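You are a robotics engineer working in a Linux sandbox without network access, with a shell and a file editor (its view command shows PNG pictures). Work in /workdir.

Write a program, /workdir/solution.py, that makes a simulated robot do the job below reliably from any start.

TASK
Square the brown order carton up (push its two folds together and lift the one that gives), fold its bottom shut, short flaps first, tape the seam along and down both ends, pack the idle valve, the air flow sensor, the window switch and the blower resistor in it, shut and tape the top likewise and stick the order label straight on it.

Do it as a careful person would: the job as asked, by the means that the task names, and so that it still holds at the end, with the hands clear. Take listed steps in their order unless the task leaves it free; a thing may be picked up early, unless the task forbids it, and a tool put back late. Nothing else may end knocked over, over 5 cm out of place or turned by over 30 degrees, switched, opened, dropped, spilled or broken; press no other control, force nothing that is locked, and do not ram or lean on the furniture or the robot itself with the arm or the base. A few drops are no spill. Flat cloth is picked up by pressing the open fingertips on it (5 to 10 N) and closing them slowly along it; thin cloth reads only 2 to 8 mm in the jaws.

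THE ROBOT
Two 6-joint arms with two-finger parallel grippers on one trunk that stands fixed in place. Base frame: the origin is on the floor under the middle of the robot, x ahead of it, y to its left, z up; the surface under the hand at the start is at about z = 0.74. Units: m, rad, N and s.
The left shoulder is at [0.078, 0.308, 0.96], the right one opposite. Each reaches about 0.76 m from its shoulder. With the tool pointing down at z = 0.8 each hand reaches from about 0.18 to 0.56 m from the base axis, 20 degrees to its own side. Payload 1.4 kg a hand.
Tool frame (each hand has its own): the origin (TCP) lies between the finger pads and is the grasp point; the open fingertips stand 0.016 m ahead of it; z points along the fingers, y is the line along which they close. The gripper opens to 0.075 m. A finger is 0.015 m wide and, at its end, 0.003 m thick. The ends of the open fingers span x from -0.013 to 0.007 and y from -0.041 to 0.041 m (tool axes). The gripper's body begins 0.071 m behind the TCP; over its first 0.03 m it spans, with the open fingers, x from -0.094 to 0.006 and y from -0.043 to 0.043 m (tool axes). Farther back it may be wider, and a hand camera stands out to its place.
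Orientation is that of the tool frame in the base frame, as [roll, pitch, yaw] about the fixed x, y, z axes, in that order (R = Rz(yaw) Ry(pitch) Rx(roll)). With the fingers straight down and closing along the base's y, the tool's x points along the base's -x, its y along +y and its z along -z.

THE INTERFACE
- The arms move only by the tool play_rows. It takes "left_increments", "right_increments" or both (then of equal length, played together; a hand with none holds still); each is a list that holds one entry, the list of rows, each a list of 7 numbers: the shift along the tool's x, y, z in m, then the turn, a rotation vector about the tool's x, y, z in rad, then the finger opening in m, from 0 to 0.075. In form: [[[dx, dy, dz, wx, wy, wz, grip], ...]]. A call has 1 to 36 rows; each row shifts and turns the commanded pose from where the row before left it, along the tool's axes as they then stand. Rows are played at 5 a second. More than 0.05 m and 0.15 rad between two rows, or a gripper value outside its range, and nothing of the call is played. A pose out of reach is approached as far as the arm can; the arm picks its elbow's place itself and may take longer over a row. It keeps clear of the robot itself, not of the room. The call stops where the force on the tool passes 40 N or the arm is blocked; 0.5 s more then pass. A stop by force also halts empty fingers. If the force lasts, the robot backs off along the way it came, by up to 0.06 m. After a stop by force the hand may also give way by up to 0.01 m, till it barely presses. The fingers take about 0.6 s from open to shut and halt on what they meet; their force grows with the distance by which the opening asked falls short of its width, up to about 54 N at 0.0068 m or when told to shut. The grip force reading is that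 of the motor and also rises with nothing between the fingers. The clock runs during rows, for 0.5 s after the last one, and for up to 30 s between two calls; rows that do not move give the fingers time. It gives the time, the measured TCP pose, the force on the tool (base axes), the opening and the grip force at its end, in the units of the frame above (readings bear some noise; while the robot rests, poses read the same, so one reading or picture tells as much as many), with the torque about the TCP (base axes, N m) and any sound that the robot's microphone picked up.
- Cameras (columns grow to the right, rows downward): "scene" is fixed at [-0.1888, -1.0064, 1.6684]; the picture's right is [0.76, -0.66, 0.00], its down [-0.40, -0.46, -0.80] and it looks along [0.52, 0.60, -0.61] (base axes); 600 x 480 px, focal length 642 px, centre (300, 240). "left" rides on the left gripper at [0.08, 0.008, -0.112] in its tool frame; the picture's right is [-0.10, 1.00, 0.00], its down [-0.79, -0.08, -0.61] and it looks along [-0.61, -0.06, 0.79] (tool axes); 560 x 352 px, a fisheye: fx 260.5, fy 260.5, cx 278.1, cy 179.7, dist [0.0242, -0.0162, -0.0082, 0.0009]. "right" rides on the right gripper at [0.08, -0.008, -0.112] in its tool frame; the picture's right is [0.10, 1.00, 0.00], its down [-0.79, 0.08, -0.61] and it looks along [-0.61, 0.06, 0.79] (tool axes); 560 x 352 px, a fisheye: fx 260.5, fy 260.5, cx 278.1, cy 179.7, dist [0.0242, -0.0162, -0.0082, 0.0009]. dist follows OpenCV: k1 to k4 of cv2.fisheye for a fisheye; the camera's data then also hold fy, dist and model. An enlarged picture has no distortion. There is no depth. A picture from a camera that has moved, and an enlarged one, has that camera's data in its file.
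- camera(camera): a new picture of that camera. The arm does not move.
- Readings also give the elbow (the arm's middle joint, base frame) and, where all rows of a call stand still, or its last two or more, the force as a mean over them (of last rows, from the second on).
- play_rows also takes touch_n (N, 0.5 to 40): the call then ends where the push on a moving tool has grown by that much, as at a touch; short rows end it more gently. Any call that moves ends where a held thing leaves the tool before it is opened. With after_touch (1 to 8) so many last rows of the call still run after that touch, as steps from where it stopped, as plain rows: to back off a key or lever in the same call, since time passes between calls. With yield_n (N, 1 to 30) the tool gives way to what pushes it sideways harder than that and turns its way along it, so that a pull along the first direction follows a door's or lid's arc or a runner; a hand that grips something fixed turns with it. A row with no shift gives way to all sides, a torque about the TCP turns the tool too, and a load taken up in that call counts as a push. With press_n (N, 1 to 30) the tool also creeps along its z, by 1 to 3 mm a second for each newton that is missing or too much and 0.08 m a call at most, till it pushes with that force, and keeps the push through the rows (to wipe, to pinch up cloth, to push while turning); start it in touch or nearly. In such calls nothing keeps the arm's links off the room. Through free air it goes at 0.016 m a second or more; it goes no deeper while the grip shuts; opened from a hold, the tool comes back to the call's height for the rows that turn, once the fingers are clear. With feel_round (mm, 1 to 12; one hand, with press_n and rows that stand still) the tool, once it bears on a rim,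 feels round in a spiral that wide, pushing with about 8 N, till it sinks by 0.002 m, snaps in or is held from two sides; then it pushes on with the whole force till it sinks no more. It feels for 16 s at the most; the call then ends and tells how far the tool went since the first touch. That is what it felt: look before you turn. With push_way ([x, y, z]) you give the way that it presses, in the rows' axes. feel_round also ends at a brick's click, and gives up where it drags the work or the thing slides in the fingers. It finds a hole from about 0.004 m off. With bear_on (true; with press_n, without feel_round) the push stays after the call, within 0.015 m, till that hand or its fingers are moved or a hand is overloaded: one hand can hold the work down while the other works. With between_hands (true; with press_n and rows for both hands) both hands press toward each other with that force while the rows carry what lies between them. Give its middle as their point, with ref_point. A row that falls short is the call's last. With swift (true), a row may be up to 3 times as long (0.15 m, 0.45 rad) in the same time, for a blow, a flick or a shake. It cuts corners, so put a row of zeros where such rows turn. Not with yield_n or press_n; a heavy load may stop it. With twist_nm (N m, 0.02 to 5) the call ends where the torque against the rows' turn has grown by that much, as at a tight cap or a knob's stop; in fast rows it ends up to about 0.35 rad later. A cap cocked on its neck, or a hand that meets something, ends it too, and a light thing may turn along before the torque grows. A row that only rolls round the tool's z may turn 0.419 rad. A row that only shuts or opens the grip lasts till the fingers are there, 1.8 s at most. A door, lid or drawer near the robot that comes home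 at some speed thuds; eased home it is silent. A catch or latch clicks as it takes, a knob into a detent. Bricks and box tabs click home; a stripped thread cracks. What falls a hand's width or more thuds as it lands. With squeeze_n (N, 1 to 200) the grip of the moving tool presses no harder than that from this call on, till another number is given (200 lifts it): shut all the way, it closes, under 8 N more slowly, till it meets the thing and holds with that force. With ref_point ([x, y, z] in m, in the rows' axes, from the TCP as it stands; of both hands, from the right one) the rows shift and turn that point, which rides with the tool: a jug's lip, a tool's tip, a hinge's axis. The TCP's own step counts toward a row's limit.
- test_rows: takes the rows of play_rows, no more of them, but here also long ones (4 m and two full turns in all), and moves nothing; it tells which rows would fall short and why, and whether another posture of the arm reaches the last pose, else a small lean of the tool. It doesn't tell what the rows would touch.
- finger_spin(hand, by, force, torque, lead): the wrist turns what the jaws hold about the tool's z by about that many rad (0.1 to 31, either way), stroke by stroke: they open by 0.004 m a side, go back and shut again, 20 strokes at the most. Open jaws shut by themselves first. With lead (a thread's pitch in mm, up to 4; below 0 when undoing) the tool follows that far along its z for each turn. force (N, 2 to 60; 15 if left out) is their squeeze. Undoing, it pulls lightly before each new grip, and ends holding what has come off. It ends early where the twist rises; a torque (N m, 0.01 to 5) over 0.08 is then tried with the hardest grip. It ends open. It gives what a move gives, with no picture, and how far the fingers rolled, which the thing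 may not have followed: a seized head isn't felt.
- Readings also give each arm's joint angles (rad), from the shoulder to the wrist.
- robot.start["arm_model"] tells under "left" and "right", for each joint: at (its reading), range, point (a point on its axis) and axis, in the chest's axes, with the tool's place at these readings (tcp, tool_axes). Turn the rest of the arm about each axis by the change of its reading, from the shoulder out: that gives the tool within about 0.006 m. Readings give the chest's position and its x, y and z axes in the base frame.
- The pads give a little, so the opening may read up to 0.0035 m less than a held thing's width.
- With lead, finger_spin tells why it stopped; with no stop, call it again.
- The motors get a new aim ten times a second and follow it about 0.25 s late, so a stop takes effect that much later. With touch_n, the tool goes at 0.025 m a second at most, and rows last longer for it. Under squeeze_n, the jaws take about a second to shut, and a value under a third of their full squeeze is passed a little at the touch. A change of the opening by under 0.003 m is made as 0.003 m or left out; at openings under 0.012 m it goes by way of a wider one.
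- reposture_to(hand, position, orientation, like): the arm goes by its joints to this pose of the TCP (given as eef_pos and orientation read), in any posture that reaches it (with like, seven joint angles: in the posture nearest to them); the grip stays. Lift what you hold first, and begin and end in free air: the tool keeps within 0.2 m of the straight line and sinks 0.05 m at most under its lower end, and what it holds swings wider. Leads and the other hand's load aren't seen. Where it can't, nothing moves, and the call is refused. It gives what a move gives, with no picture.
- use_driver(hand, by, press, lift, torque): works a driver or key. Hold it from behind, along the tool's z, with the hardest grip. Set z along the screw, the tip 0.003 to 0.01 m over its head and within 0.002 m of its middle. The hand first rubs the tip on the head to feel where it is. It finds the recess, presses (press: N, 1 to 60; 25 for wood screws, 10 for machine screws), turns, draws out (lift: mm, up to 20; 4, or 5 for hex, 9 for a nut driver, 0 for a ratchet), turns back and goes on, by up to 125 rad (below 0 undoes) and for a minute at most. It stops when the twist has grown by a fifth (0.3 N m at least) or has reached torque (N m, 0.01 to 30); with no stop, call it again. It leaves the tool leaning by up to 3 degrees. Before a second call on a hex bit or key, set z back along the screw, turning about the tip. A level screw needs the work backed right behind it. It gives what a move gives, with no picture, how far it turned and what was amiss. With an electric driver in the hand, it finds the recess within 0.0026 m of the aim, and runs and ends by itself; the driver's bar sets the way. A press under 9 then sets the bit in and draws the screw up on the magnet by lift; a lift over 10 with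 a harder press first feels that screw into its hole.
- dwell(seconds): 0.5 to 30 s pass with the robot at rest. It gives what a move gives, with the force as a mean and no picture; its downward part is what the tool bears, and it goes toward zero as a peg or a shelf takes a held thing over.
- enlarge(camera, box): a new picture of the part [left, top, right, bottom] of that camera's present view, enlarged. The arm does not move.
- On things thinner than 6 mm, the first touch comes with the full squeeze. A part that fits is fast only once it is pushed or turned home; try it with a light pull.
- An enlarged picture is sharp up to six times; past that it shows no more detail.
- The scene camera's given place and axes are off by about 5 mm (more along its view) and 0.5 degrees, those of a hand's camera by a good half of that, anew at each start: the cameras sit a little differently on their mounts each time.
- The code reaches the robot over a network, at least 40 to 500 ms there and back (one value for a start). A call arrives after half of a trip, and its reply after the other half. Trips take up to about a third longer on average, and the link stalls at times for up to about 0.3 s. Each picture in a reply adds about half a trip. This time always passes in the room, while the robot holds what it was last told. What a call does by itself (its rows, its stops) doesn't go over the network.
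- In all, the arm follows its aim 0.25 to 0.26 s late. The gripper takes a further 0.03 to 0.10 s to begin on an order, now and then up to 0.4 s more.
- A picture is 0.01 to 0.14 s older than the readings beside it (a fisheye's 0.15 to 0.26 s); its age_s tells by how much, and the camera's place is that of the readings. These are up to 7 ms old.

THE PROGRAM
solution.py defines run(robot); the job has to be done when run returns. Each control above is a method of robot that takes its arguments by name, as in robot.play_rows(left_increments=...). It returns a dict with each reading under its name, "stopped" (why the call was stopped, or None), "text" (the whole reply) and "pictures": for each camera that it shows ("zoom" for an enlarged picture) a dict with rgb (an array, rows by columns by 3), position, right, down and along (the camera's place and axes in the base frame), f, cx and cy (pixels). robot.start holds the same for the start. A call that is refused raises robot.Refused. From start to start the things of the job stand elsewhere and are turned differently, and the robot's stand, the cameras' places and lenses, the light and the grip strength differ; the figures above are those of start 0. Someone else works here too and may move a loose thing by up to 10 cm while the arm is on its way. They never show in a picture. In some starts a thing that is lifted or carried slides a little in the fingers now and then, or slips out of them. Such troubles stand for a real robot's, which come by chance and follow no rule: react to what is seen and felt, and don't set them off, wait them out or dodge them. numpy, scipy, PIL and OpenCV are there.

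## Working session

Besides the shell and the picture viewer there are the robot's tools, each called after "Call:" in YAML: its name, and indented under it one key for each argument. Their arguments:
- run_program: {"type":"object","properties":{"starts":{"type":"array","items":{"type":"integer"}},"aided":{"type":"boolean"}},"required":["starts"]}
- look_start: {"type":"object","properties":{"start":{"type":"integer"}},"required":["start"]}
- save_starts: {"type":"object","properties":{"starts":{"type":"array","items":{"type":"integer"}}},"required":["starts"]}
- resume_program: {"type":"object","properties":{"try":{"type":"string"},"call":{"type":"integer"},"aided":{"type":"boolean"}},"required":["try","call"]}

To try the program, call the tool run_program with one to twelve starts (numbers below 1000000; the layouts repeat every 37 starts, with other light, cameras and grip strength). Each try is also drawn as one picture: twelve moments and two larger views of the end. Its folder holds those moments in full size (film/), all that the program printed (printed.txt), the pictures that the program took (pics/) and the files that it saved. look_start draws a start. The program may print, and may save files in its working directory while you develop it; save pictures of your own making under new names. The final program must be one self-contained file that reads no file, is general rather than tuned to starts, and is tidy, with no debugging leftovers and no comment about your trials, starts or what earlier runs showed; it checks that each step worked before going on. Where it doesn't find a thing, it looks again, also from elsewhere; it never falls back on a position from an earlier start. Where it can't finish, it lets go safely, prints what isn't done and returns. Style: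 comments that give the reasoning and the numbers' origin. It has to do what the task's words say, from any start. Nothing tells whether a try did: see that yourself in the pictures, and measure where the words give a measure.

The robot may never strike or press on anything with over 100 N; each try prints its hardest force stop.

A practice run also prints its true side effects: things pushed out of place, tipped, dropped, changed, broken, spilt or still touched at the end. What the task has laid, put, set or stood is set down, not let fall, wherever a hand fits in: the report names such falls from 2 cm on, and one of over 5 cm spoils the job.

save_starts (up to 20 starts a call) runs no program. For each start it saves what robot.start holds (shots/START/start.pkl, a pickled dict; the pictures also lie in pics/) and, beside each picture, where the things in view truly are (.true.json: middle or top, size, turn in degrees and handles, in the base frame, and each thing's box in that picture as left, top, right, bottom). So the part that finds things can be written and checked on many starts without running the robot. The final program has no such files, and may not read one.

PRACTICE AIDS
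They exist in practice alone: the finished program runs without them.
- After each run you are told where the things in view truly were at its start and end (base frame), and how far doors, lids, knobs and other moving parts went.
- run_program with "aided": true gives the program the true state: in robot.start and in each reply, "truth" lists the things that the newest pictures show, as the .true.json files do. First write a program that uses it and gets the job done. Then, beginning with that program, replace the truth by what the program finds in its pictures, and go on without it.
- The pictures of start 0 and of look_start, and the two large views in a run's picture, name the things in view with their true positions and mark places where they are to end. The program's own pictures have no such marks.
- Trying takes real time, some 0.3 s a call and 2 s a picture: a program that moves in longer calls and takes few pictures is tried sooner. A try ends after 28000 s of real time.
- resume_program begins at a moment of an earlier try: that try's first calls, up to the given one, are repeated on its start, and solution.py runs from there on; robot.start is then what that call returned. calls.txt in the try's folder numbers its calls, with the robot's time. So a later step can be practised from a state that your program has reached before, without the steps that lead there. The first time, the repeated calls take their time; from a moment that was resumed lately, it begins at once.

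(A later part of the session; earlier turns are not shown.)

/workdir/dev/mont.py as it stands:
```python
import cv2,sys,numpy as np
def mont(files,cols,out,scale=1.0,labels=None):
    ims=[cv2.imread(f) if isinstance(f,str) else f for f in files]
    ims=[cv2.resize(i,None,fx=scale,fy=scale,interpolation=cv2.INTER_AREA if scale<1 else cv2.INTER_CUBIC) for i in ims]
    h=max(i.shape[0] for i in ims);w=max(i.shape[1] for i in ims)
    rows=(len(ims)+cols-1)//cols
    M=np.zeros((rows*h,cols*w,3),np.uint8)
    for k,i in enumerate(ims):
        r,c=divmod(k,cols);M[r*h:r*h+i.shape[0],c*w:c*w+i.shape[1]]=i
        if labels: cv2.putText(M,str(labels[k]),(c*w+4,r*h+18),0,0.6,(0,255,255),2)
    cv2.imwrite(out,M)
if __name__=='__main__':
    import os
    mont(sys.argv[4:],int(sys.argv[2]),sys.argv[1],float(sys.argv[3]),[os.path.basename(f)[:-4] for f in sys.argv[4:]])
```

View /workdir/tmp/a.png

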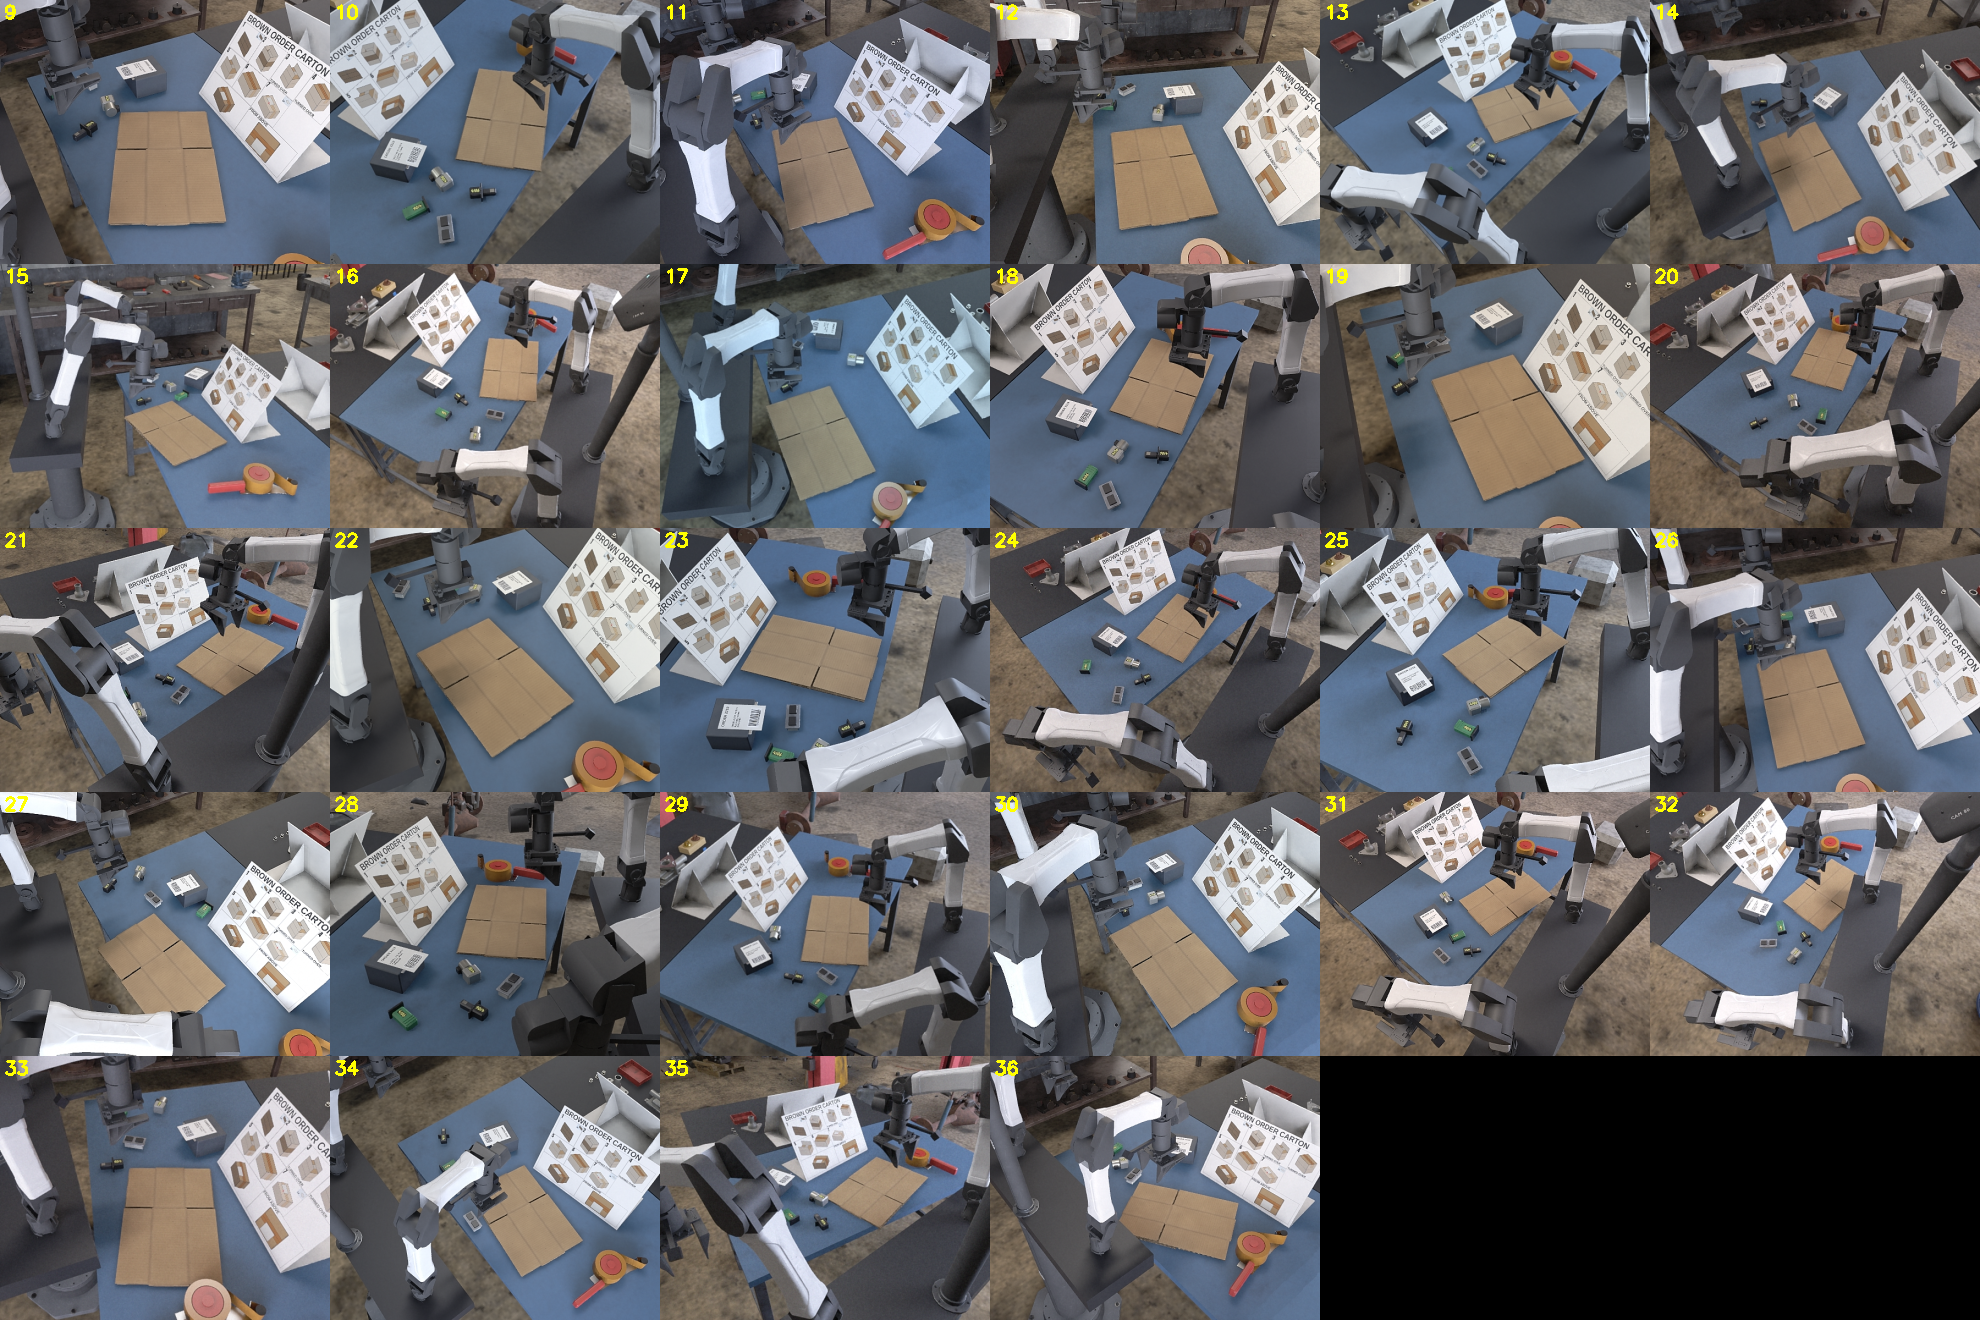

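Call:
run_program:
  starts: [0]
  aided: true

```text
start 0: the program ran to its end; ended at 2 s after 11 calls; force stops 0; side effects: none; picture: runs/003_start0/film.png
truly, at the start (base frame, m): brown order carton middle [0.544, -0.247, 0.742], turned -95.0 degrees; idle valve middle [0.576, -0.059, 0.758], turned -118.0 degrees; brown order carton inside top [0.499, -0.244, 0.829], turned -95.0 degrees; air flow sensor middle [0.454, 0.025, 0.753], turned -39.0 degrees; window switch middle [0.559, 0.168, 0.756], turned -175.0 degrees; blower resistor middle [0.638, 0.113, 0.755], turned -89.0 degrees; order label middle [0.75, -0.075, 0.815], turned -99.0 degrees; brown order carton front bottom flap middle [0.45, -0.239, 0.742], turned to 0.0 degrees (shut 90.0, open 0.0); brown order carton back bottom flap middle [0.436, -0.409, 0.752], turned to 0.0 degrees (shut 90.0, open 0.0); brown order carton left bottom flap middle [0.457, -0.205, 0.749], turned to 0.0 degrees (shut 90.0, open 0.0); brown order carton right bottom flap middle [0.436, -0.444, 0.745], turned to -0.0 degrees (shut 90.0, open 0.0); brown order carton back wall middle [0.529, -0.417, 0.752], turned to 178.0 degrees (shut 90.0, open 0.0); brown order carton left wall middle [0.547, -0.212, 0.749], turned to 2.0 degrees (shut 90.0, open 0.0); brown order carton right wall middle [0.526, -0.452, 0.745], turned to 2.0 degrees (shut 90.0, open 0.0); brown order carton front top flap middle [0.637, -0.256, 0.742], turned to 0.0 degrees (shut 90.0, open 0.0); brown order carton left top flap middle [0.636, -0.22, 0.749], turned to 0.0 degrees (shut 90.0, open 0.0)
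truly, at the end (base frame, m): brown order carton middle [0.544, -0.247, 0.742], turned -95.0 degrees; idle valve middle [0.576, -0.059, 0.758], turned -118.0 degrees; brown order carton inside top [0.499, -0.244, 0.829], turned -95.0 degrees; air flow sensor middle [0.454, 0.025, 0.753], turned -39.0 degrees; window switch middle [0.559, 0.168, 0.756], turned -175.0 degrees; blower resistor middle [0.638, 0.113, 0.755], turned -89.0 degrees; order label middle [0.75, -0.075, 0.815], turned -99.0 degrees; brown order carton front bottom flap middle [0.45, -0.239, 0.742], turned to 0.0 degrees (shut 90.0, open 0.0); brown order carton back bottom flap middle [0.436, -0.409, 0.752], turned to 0.0 degrees (shut 90.0, open 0.0); brown order carton left bottom flap middle [0.457, -0.205, 0.749], turned to 0.0 degrees (shut 90.0, open 0.0); brown order carton right bottom flap middle [0.436, -0.444, 0.745], turned to -0.0 degrees (shut 90.0, open 0.0); brown order carton back wall middle [0.529, -0.417, 0.752], turned to 178.0 degrees (shut 90.0, open 0.0); brown order carton left wall middle [0.547, -0.212, 0.749], turned to 2.0 degrees (shut 90.0, open 0.0); brown order carton right wall middle [0.526, -0.452, 0.745], turned to 2.0 degrees (shut 90.0, open 0.0); brown order carton front top flap middle [0.637, -0.256, 0.742], turned to 0.0 degrees (shut 90.0, open 0.0); brown order carton left top flap middle [0.636, -0.22, 0.749], turned to 0.0 degrees (shut 90.0, open 0.0)
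truly, parts that move: brown order carton front bottom flap turns from 90 (shut) to 0 (open) degrees: 0 at the start, 0 to 0 on the way, 0 at the end; brown order carton back bottom flap turns from 90 (shut) to 0 (open) degrees: 0 at the start, 0 to 0 on the way, 0 at the end; brown order carton left bottom flap turns from 90 (shut) to 0 (open) degrees: 0 at the start, 0 to 0 on the way, 0 at the end; brown order carton right bottom flap turns from 90 (shut) to 0 (open) degrees: -0 at the start, -0 to -0 on the way, -0 at the end; brown order carton back wall turns from 90 (shut) to 0 (open) degrees: 178 at the start, 178 to 178 on the way, 178 at the end; brown order carton left wall turns from 90 (shut) to 0 (open) degrees: 2 at the start, 2 to 2 on the way, 2 at the end; brown order carton right wall turns from 90 (shut) to 0 (open) degrees: 2 at the start, 2 to 2 on the way, 2 at the end; brown order carton front top flap turns from 90 (shut) to 0 (open) degrees: 0 at the start, 0 to 0 on the way, 0 at the end
42]], 'moves': 'turns', 'axis': [0.09, 1.0, 0.0], 'pivot': [0.493, -0.243, 0.742], 'now': 0.0, 'shut_open': [90.0, 0.0]}
{'name': 'brown order carton back bottom flap', 'centre': [0.436, -0.409, 0.752], 'handles': [[0.398, -0.444, 0.752]], 'moves': 'turns', 'axis': [-0.09, -1.0, 0.0], 'pivot': [0.479, -0.412, 0.752], 'now': 0.0, 'shut_open': [90.0, 0.0]}
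{'name': 'brown order carton left bottom flap', 'centre': [0.457, -0.205, 0.749], 'handles': [[0.42, -0.229, 0.75]], 'moves': 'turns', 'axis': [-0.09, -1.0, 0.03], 'pivot': [0.5, -0.208, 0.749], 'now': 0.0, 'shut_open': [90.0, 0.0]}
{'name': 'brown order carton right bottom flap', 'centre': [0.436, -0.444, 0.745], 'handles': [[0.404, -0.414, 0.744]], 'moves': 'turns', 'axis': [0.09, 1.0, -0.03], 'pivot': [0.479, -0.448, 0.745], 'now': -0.0, 'shut_open': [90.0, 0.0]}
{'name': 'brown order carton back wall', 'centre': [0.529, -0.417, 0.752], 'moves': 'turns', 'axis': [-1.0, 0.09, 0.0], 'pivot': [0.519, -0.536, 0.75], 'now': 178.0, 'shut_open': [90.0, 0.0]}
{'name': 'brown order carton left wall', 'centre': [0.547, -0.212, 0.749], 'moves': 'turns', 'axis': [-1.0, 0.09, 0.0], 'pivot': [0.539, -0.297, 0.75], 'now': 2.0, 'shut_open': [90.0, 0.0]}
{'name': 'brown order carton right wall', 'centre': [0.526, -0.452, 0.745], 'moves': 'turns', 'axis': [-1.0, 0.09, 0.0], 'pivot': [0.533, -0.367, 0.744], 'now': 2.0, 'shut_open': [90.0, 0.0]}
{'name': 'brown order carton front top flap', 'centre': [0.637, -0.256, 0.742], 'handles': [[0.672, -0.259, 0.742]], 'moves': 'turns', 'axis': [-0.09, -1.0, 0.0], 'pivot': [0.594, -0.252, 0.742], 'now': 0.0, 'shut_open': [90.0, 0.0]}
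{'name': 'brown order carton left top flap', 'centre': [0.636, -0.22, 0.749], 'handles': [[0.671, -0.223, 0.749]], 'moves': 'turns', 'axis': [0.09, 1.0, -0.03], 'pivot': [0.593, -0.217, 0.749], 'now': 0.0, 'shut_open': [90.0, 0.0]}
dict_keys(['stopped', 'text', '5.65 times; it has an f, cx and cy of its own', 'truth', 'pictures'])
5.65 times; it has an f, cx and cy of its own
['Refused', '__class__', '__copy__', '__deepcopy__', '__delattr__', '__dict__', '__dir__', '__doc__', '__eq__', '__firstlineno__', '__format__', '__ge__', '__getattr__', '__getattribute__', '__getstate__', '__gt__', '__hash__', '__init__', '__init_subclass__', '__le__', '__lt__', '__module__', '__ne__', '__new__', '__reduce__', '__reduce_ex__', '__repr__', '__setattr__', '__sizeof__', '__static_attributes__', '__str__', '__subclasshook__', '__weakref__', '_answer', '_n', 'start']
```

```bash
cd /workdir && ls -R runs/003_start0 | head -60; cat runs/003_start0/calls.txt; python3 dev/mont.py tmp/a.png 3 1 $(ls runs/003_start0/pics/*zoom.png | head -6);python3 dev/mont.py tmp/b.png 3 1 $(ls runs/003_start0/pics/*zoom.png | tail -5)
```

```text
runs/003_start0:
calls.txt
film
film.png
pics
printed.txt
solution.py

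runs/003_start0/film:
00_0s.png
01_0s.png
02_0s.png
03_0s.png
04_0s.png
05_0s.png
06_2s.png
07_2s.png
08_2s.png
09_2s.png
10_2s.png
11_2s.png

runs/003_start0/pics:
000_left.json
000_left.png
000_right.json
000_right.png
000_scene.json
000_scene.png
001_zoom.json
001_zoom.png
002_zoom.json
002_zoom.png
003_zoom.json
003_zoom.png
004_zoom.json
004_zoom.png
005_zoom.json
005_zoom.png
006_zoom.json
006_zoom.png
007_zoom.json
007_zoom.png
008_zoom.json
008_zoom.png
009_zoom.json
009_zoom.png
010_zoom.json
010_zoom.png
011_zoom.json
011_zoom.png
1 0.1 s enlarge
2 0.2 s enlarge
3 0.4 s enlarge
4 0.6 s enlarge
5 0.7 s enlarge
6 0.9 s enlarge
7 1.0 s enlarge
8 1.2 s enlarge
9 1.3 s enlarge
10 1.5 s enlarge
11 1.7 s enlarge
```

View /workdir/tmp/a.png

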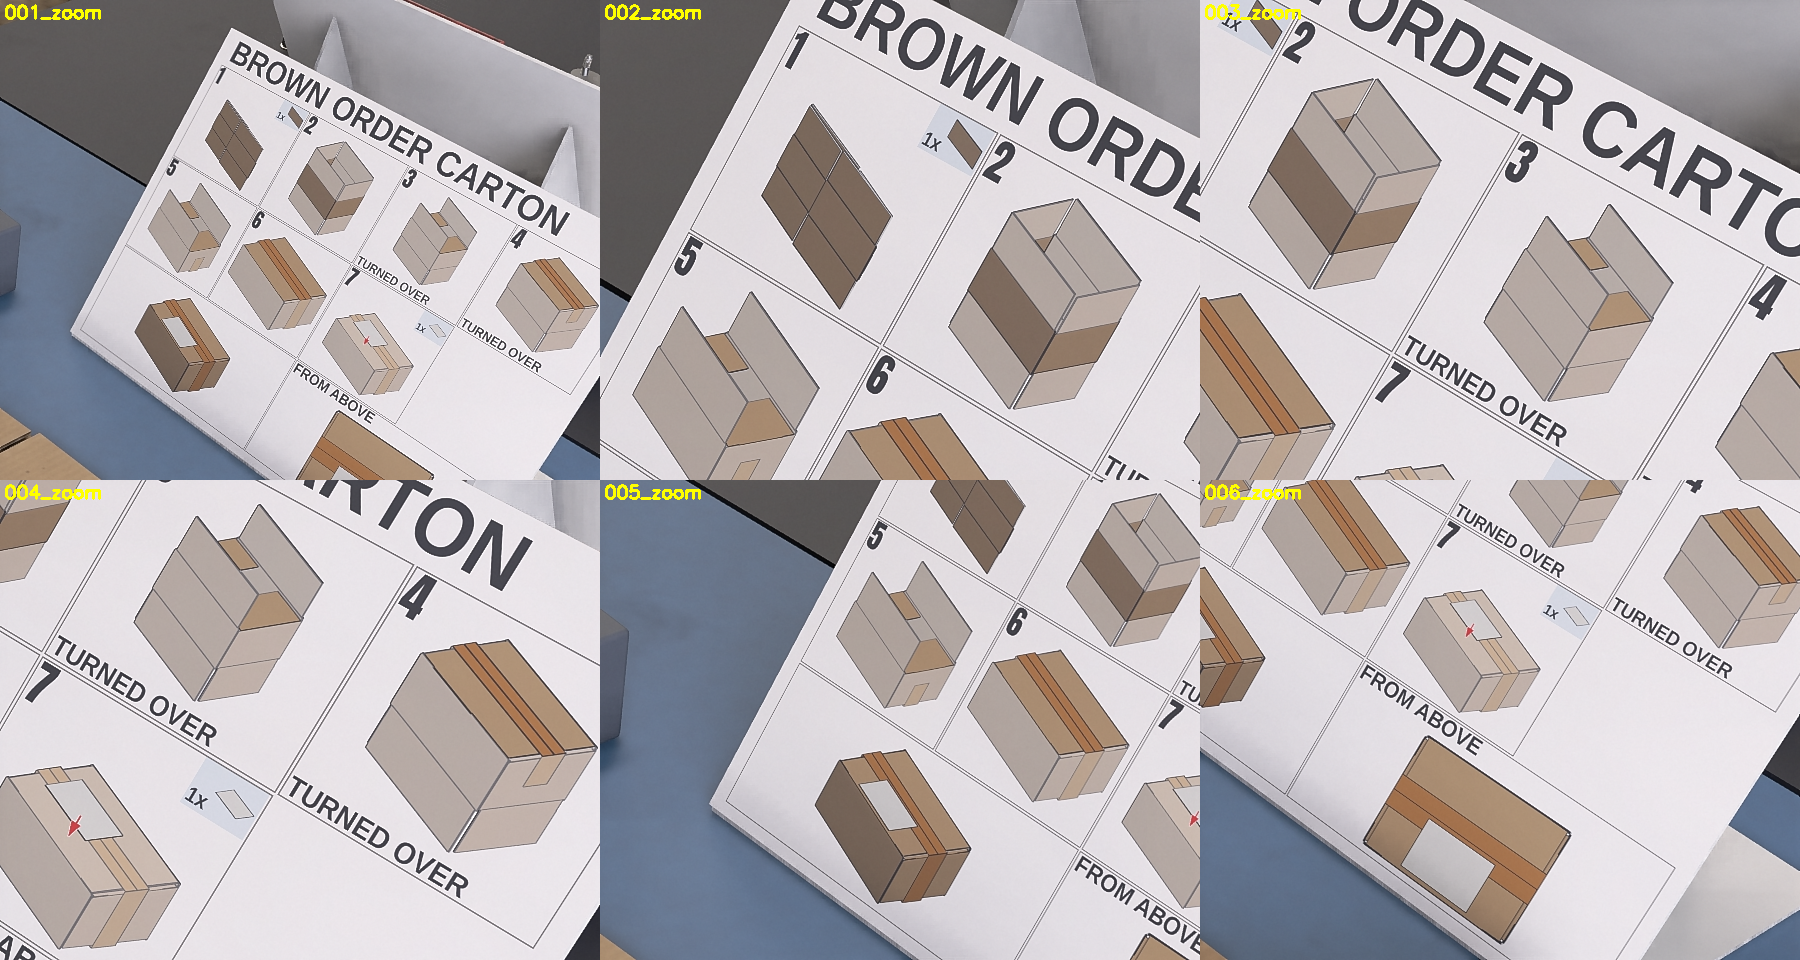

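View /workdir/tmp/b.png

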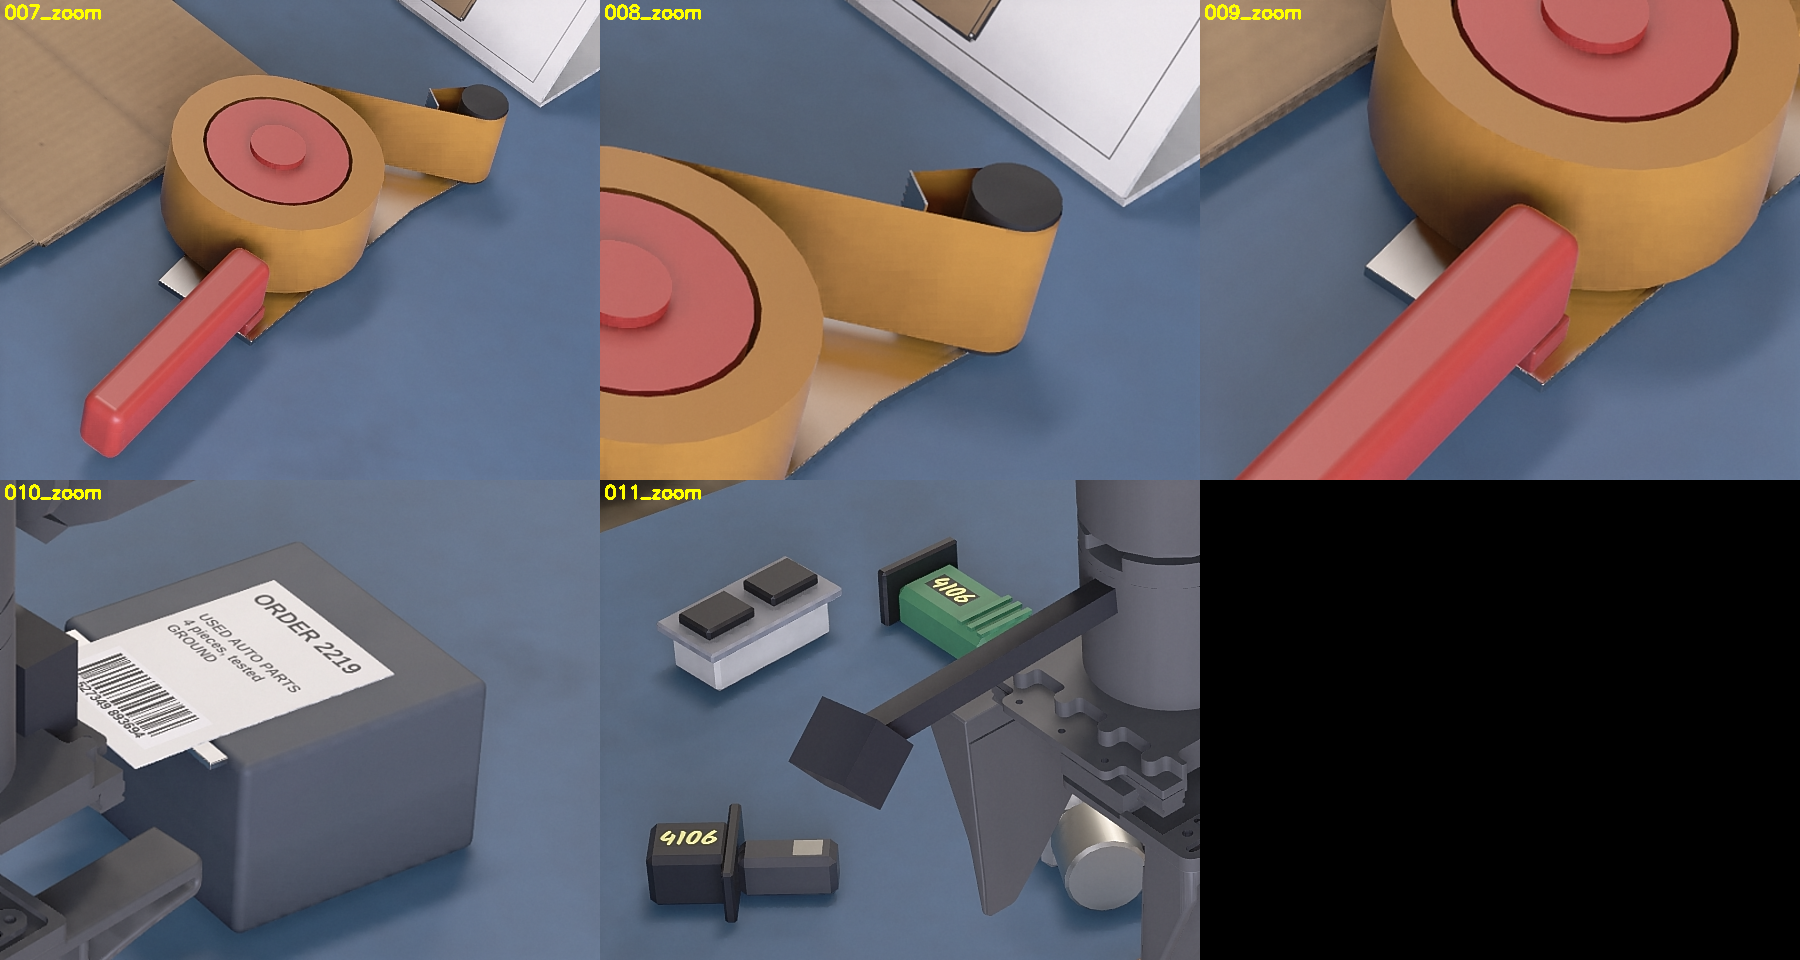

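```bash
cd /workdir && cut -c1-250 runs/003_start0/printed.txt | head -9; python3 - <<'E'
import json,pickle,cv2,numpy as np,sys
sys.path.insert(0,'dev')
from mont import mont
names={}
ims=[]
for i in range(37):
    for c in ['scene','left','right']:
        for t in json.load(open(f'shots/{i}/pics/000_{c}.true.json'))['things']: names.setdefault(t['name'],[]).append((i,t))
    s=pickle.load(open(f'shots/{i}/start.pkl','rb'))
    p=s['pictures']['scene']
    T={t['name']:t for t in json.load(open(f'shots/{i}/pics/000_scene.true.json'))['things']}
    z=T['brown order carton inside']['top'][2]-0.089
    r=0.005
    X,Y=np.meshgrid(np.arange(1.1,0.0,-r),np.arange(0.7,-0.9,-r),indexing='ij')
    P=np.stack([X,Y,X*0+z],-1)-p['position']
    d=P@np.array(p['along'])
    u=P@np.array(p['right'])/d*p['f']+p['cx'];v=P@np.array(p['down'])/d*p['f']+p['cy']
    im=cv2.remap(p['rgb'][...,::-1].copy(),u.astype('f'),v.astype('f'),1)
    for y in (.3,-.3):
        cv2.circle(im,(int((0.7-y)/r),int((1.1-.06)/r)),int(.52/r),(0,255,0),1)
    cv2.line(im,(140,0),(140,220),(0,255,255),1)
    ims.append(im)
    print(i,p['position'],round(p['f']),s['left_eef_pos'],s['right_eef_pos'],round(z,3))
mont(ims,6,'tmp/a.png',1,list(range(37)))
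for k,v in names.items():
    if 'flap' not in k and 'wall' not in k: print(k,len(v),v[0],set(tuple(t.get('size',())) for _,t in v))
E
```

```text
{'name': 'brown order carton', 'centre': [0.544, -0.247, 0.742], 'size': [0.24, 0.101, 0.004], 'yaw': -95.0, 'tilt': 0, 'foot_top_z': [0.74, 0.744]}
{'name': 'idle valve', 'centre': [0.576, -0.059, 0.758], 'size': [0.07, 0.049, 0.036], 'yaw': -118.0, 'tilt': 0, 'foot_top_z': [0.74, 0.776]}
{'name': 'brown order carton inside', 'top': [0.499, -0.244, 0.829], 'size': [0.228, 0.158], 'yaw': -95.0}
{'name': 'air flow sensor', 'centre': [0.454, 0.025, 0.753], 'size': [0.078, 0.05, 0.026], 'yaw': -39.0, 'tilt': 0, 'foot_top_z': [0.74, 0.766]}
{'name': 'window switch', 'centre': [0.559, 0.168, 0.756], 'size': [0.078, 0.04, 0.031], 'yaw': -175.0, 'tilt': 0, 'foot_top_z': [0.74, 0.771]}
{'name': 'blower resistor', 'centre': [0.638, 0.113, 0.755], 'size': [0.07, 0.044, 0.03], 'yaw': -89.0, 'tilt': 0, 'foot_top_z': [0.74, 0.77]}
{'name': 'order label', 'centre': [0.75, -0.075, 0.815], 'size': [0.076, 0.114, 0.0], 'yaw': -99.0, 'tilt': 0, 'foot_top_z': [0.815, 0.816]}
{'name': 'brown order carton front bottom flap', 'centre': [0.45, -0.239, 0.742], 'handles': [[0.419, -0.198, 0.742]], 'moves': 'turns', 'axis': [0.09, 1.0, 0.0], 'pivot': [0.493, -0.243, 0.742], 'now': 0.0, 'shut_open': [90.0, 0.0]}
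{'name': 'brown order carton back bottom flap', 'centre': [0.436, -0.409, 0.752], 'handles': [[0.398, -0.444, 0.752]], 'moves': 'turns', 'axis': [-0.09, -1.0, 0.0], 'pivot': [0.479, -0.412, 0.752], 'now': 0.0, 'shut_open': [90.0, 0.0]}
0 [-0.1888 -1.0064  1.6684] 642 [0.2903, 0.4153, 0.988] [0.3727, -0.2984, 0.9543] 0.74
1 [ 0.2582 -0.7796  1.6197] 542 [0.2896, 0.4142, 0.9541] [0.332, -0.2097, 0.9541] 0.74
2 [-0.0307 -0.8231  1.5152] 476 [0.2937, 0.4084, 0.9831] [0.3359, -0.2036, 0.9595] 0.745
3 [0.0861 0.4659 1.6053] 441 [0.3137, 0.3607, 0.9582] [0.3367, -0.3644, 0.9827] 0.743
4 [-0.4281 -1.0081  1.5925] 641 [0.3139, 0.3561, 0.9481] [0.2896, -0.3114, 0.9515] 0.737
5 [-0.247  -0.9644  1.6296] 659 [0.387, 0.4292, 0.9461] [0.3024, -0.2536, 0.9853] 0.73
6 [ 0.0509 -0.7393  1.5615] 513 [0.3015, 0.3913, 0.9488] [0.3084, -0.245, 0.9834] 0.74
7 [0.0499 0.4523 1.6387] 445 [0.3006, 0.3982, 0.9976] [0.3041, -0.2509, 1.0219] 0.738
8 [ 0.2152 -1.0154  1.8655] 659 [0.2895, 0.4226, 0.9524] [0.3342, -0.2061, 0.9531] 0.739
9 [ 0.1477 -0.7119  1.4702] 651 [0.3334, 0.2148, 0.9762] [0.2626, -0.0612, 0.9839] 0.73
10 [0.0059 0.3085 1.7137] 657 [0.2846, 0.4255, 0.9531] [0.369, -0.2864, 0.9541] 0.738
11 [ 0.1394 -0.6079  1.5242] 462 [0.2796, 0.1863, 1.0151] [0.3046, -0.1321, 0.9517] 0.735
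12 [ 0.473  -0.7242  1.4515] 531 [0.2661, 0.2926, 0.9542] [0.2679, -0.0423, 0.9546] 0.74
13 [0.0092 0.4589 1.6823] 514 [0.3366, 0.5087, 0.947] [0.3639, -0.1542, 0.9452] 0.73
14 [ 0.1208 -0.7572  1.6486] 452 [0.3065, 0.3784, 0.9778] [0.2896, -0.268, 0.951] 0.736
15 [ 0.3153 -1.4557  1.6813] 659 [0.3407, 0.2036, 0.9502] [0.3552, -0.1654, 0.9507] 0.735
16 [0.1317 0.6626 1.953 ] 582 [0.3127, 0.3586, 0.9594] [0.3207, -0.3684, 1.0168] 0.746
17 [ 0.3454 -0.8132  1.8636] 641 [0.292, 0.5583, 0.9479] [0.256, -0.0869, 1.004] 0.732
18 [0.2837 0.465  1.693 ] 602 [0.2968, 0.4009, 0.9507] [0.322, -0.2278, 0.9961] 0.737
19 [ 0.2923 -0.7095  1.5592] 659 [0.2591, 0.466, 0.996] [0.3177, -0.0924, 0.9525] 0.736
20 [0.2052 0.5566 1.6187] 432 [0.2829, 0.4271, 0.9548] [0.2877, -0.1679, 0.9787] 0.742
21 [-0.1951  0.4798  1.5512] 530 [0.3666, 0.4645, 0.9481] [0.2836, -0.1738, 0.9959] 0.731
22 [ 0.2132 -0.7137  1.4895] 589 [0.3108, 0.5364, 0.9472] [0.317, -0.1018, 0.9457] 0.73
23 [0.229  0.6249 1.6463] 659 [0.2564, 0.4664, 0.9555] [0.3065, -0.1253, 0.9582] 0.741
24 [0.112  0.4761 1.6713] 434 [0.36, 0.4773, 0.9467] [0.3481, -0.2384, 0.9453] 0.731
25 [0.3371 0.5865 1.6381] 621 [0.2925, 0.4177, 0.9809] [0.3726, -0.2563, 0.9472] 0.732
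26 [ 0.3598 -0.6448  1.6014] 537 [0.3074, 0.2502, 0.985] [0.3216, -0.0778, 0.9529] 0.737
27 [ 0.2644 -0.4987  1.6854] 511 [0.3191, 0.2298, 0.9812] [0.2959, -0.4015, 0.9572] 0.746
28 [0.4449 0.7219 1.4741] 659 [0.29, 0.4191, 0.9612] [0.3128, -0.2403, 0.9618] 0.748
29 [0.2039 0.8244 1.8781] 659 [0.2844, 0.4263, 0.9559] [0.3187, -0.2318, 0.955] 0.741
30 [ 0.2771 -0.5411  1.5625] 472 [0.3052, 0.2548, 1.0045] [0.2642, -0.0514, 1.0096] 0.749
31 [0.0559 0.4263 1.7311] 440 [0.2961, 0.4018, 0.9632] [0.3164, -0.2359, 1.0121] 0.749
32 [0.1311 0.3921 1.7297] 416 [0.3118, 0.3639, 0.9558] [0.2913, -0.2667, 0.985] 0.744
33 [ 0.2006 -0.8198  1.5455] 580 [0.2956, 0.4048, 0.9605] [0.2759, -0.1877, 1.0108] 0.749
34 [ 0.0517 -0.689   2.0086] 659 [0.3472, 0.4901, 0.9492] [0.3256, -0.2201, 0.9905] 0.732
35 [-0.1384  0.4644  1.4783] 496 [0.3623, 0.4661, 0.9503] [0.3118, -0.2408, 0.9735] 0.733
36 [-0.254  -0.9383  1.7866] 659 [0.3031, 0.3899, 0.9946] [0.2896, -0.2682, 1.0096] 0.747
brown order carton 102 (0, {'name': 'brown order carton', 'centre': [0.544, -0.247, 0.742], 'size': [0.24, 0.101, 0.004], 'yaw': -95.0, 'tilt': 0, 'foot_top_z': [0.74, 0.744]}) {(0.24, 0.101, 0.004)}
idle valve 111 (0, {'name': 'idle valve', 'centre': [0.576, -0.059, 0.758], 'size': [0.07, 0.049, 0.036], 'yaw': -118.0, 'tilt': 0, 'foot_top_z': [0.74, 0.776], 'box': [272, 231, 291, 251]}) {(0.07, 0.049, 0.036)}
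brown order carton inside 111 (0, {'name': 'brown order carton inside', 'top': [0.499, -0.244, 0.829], 'size': [0.228, 0.158], 'yaw': -95.0}) {(0.228, 0.158)}
air flow sensor 111 (0, {'name': 'air flow sensor', 'centre': [0.454, 0.025, 0.753], 'size': [0.078, 0.05, 0.026], 'yaw': -39.0, 'tilt': 0, 'foot_top_z': [0.74, 0.766], 'box': [202, 232, 237, 253]}) {(0.078, 0.05, 0.026)}
window switch 111 (0, {'name': 'window switch', 'centre': [0.559, 0.168, 0.756], 'size': [0.078, 0.04, 0.031], 'yaw': -175.0, 'tilt': 0, 'foot_top_z': [0.74, 0.771], 'box': [204, 189, 237, 212]}) {(0.078, 0.04, 0.031)}
blower resistor 111 (0, {'name': 'blower resistor', 'centre': [0.638, 0.113, 0.755], 'size': [0.07, 0.044, 0.03], 'yaw': -89.0, 'tilt': 0, 'foot_top_z': [0.74, 0.77], 'box': [244, 185, 271, 207]}) {(0.07, 0.044, 0.03)}
order label 111 (0, {'name': 'order label', 'centre': [0.75, -0.075, 0.815], 'size': [0.076, 0.114, 0.0], 'yaw': -99.0, 'tilt': 0, 'foot_top_z': [0.815, 0.816], 'box': [322, 179, 368, 207]}) {(0.076, 0.114, 0.0)}
label feeder 27 (3, {'name': 'label feeder', 'centre': [0.667, -0.154, 0.781], 'size': [0.12, 0.118, 0.075], 'yaw': -105.0, 'tilt': 0, 'foot_top_z': [0.743, 0.818], 'box': [163, 174, 229, 236]}) {(0.12, 0.118, 0.075)}
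red tape gun 6 (24, {'name': 'red tape gun', 'centre': [0.474, -0.599, 0.761], 'size': [0.307, 0.125, 0.058], 'yaw': -2.0, 'tilt': 0, 'foot_top_z': [0.732, 0.79], 'handles': [[0.38, -0.613, 0.761]], 'box': [373, 96, 448, 144]}) {(0.307, 0.125, 0.058)}
```

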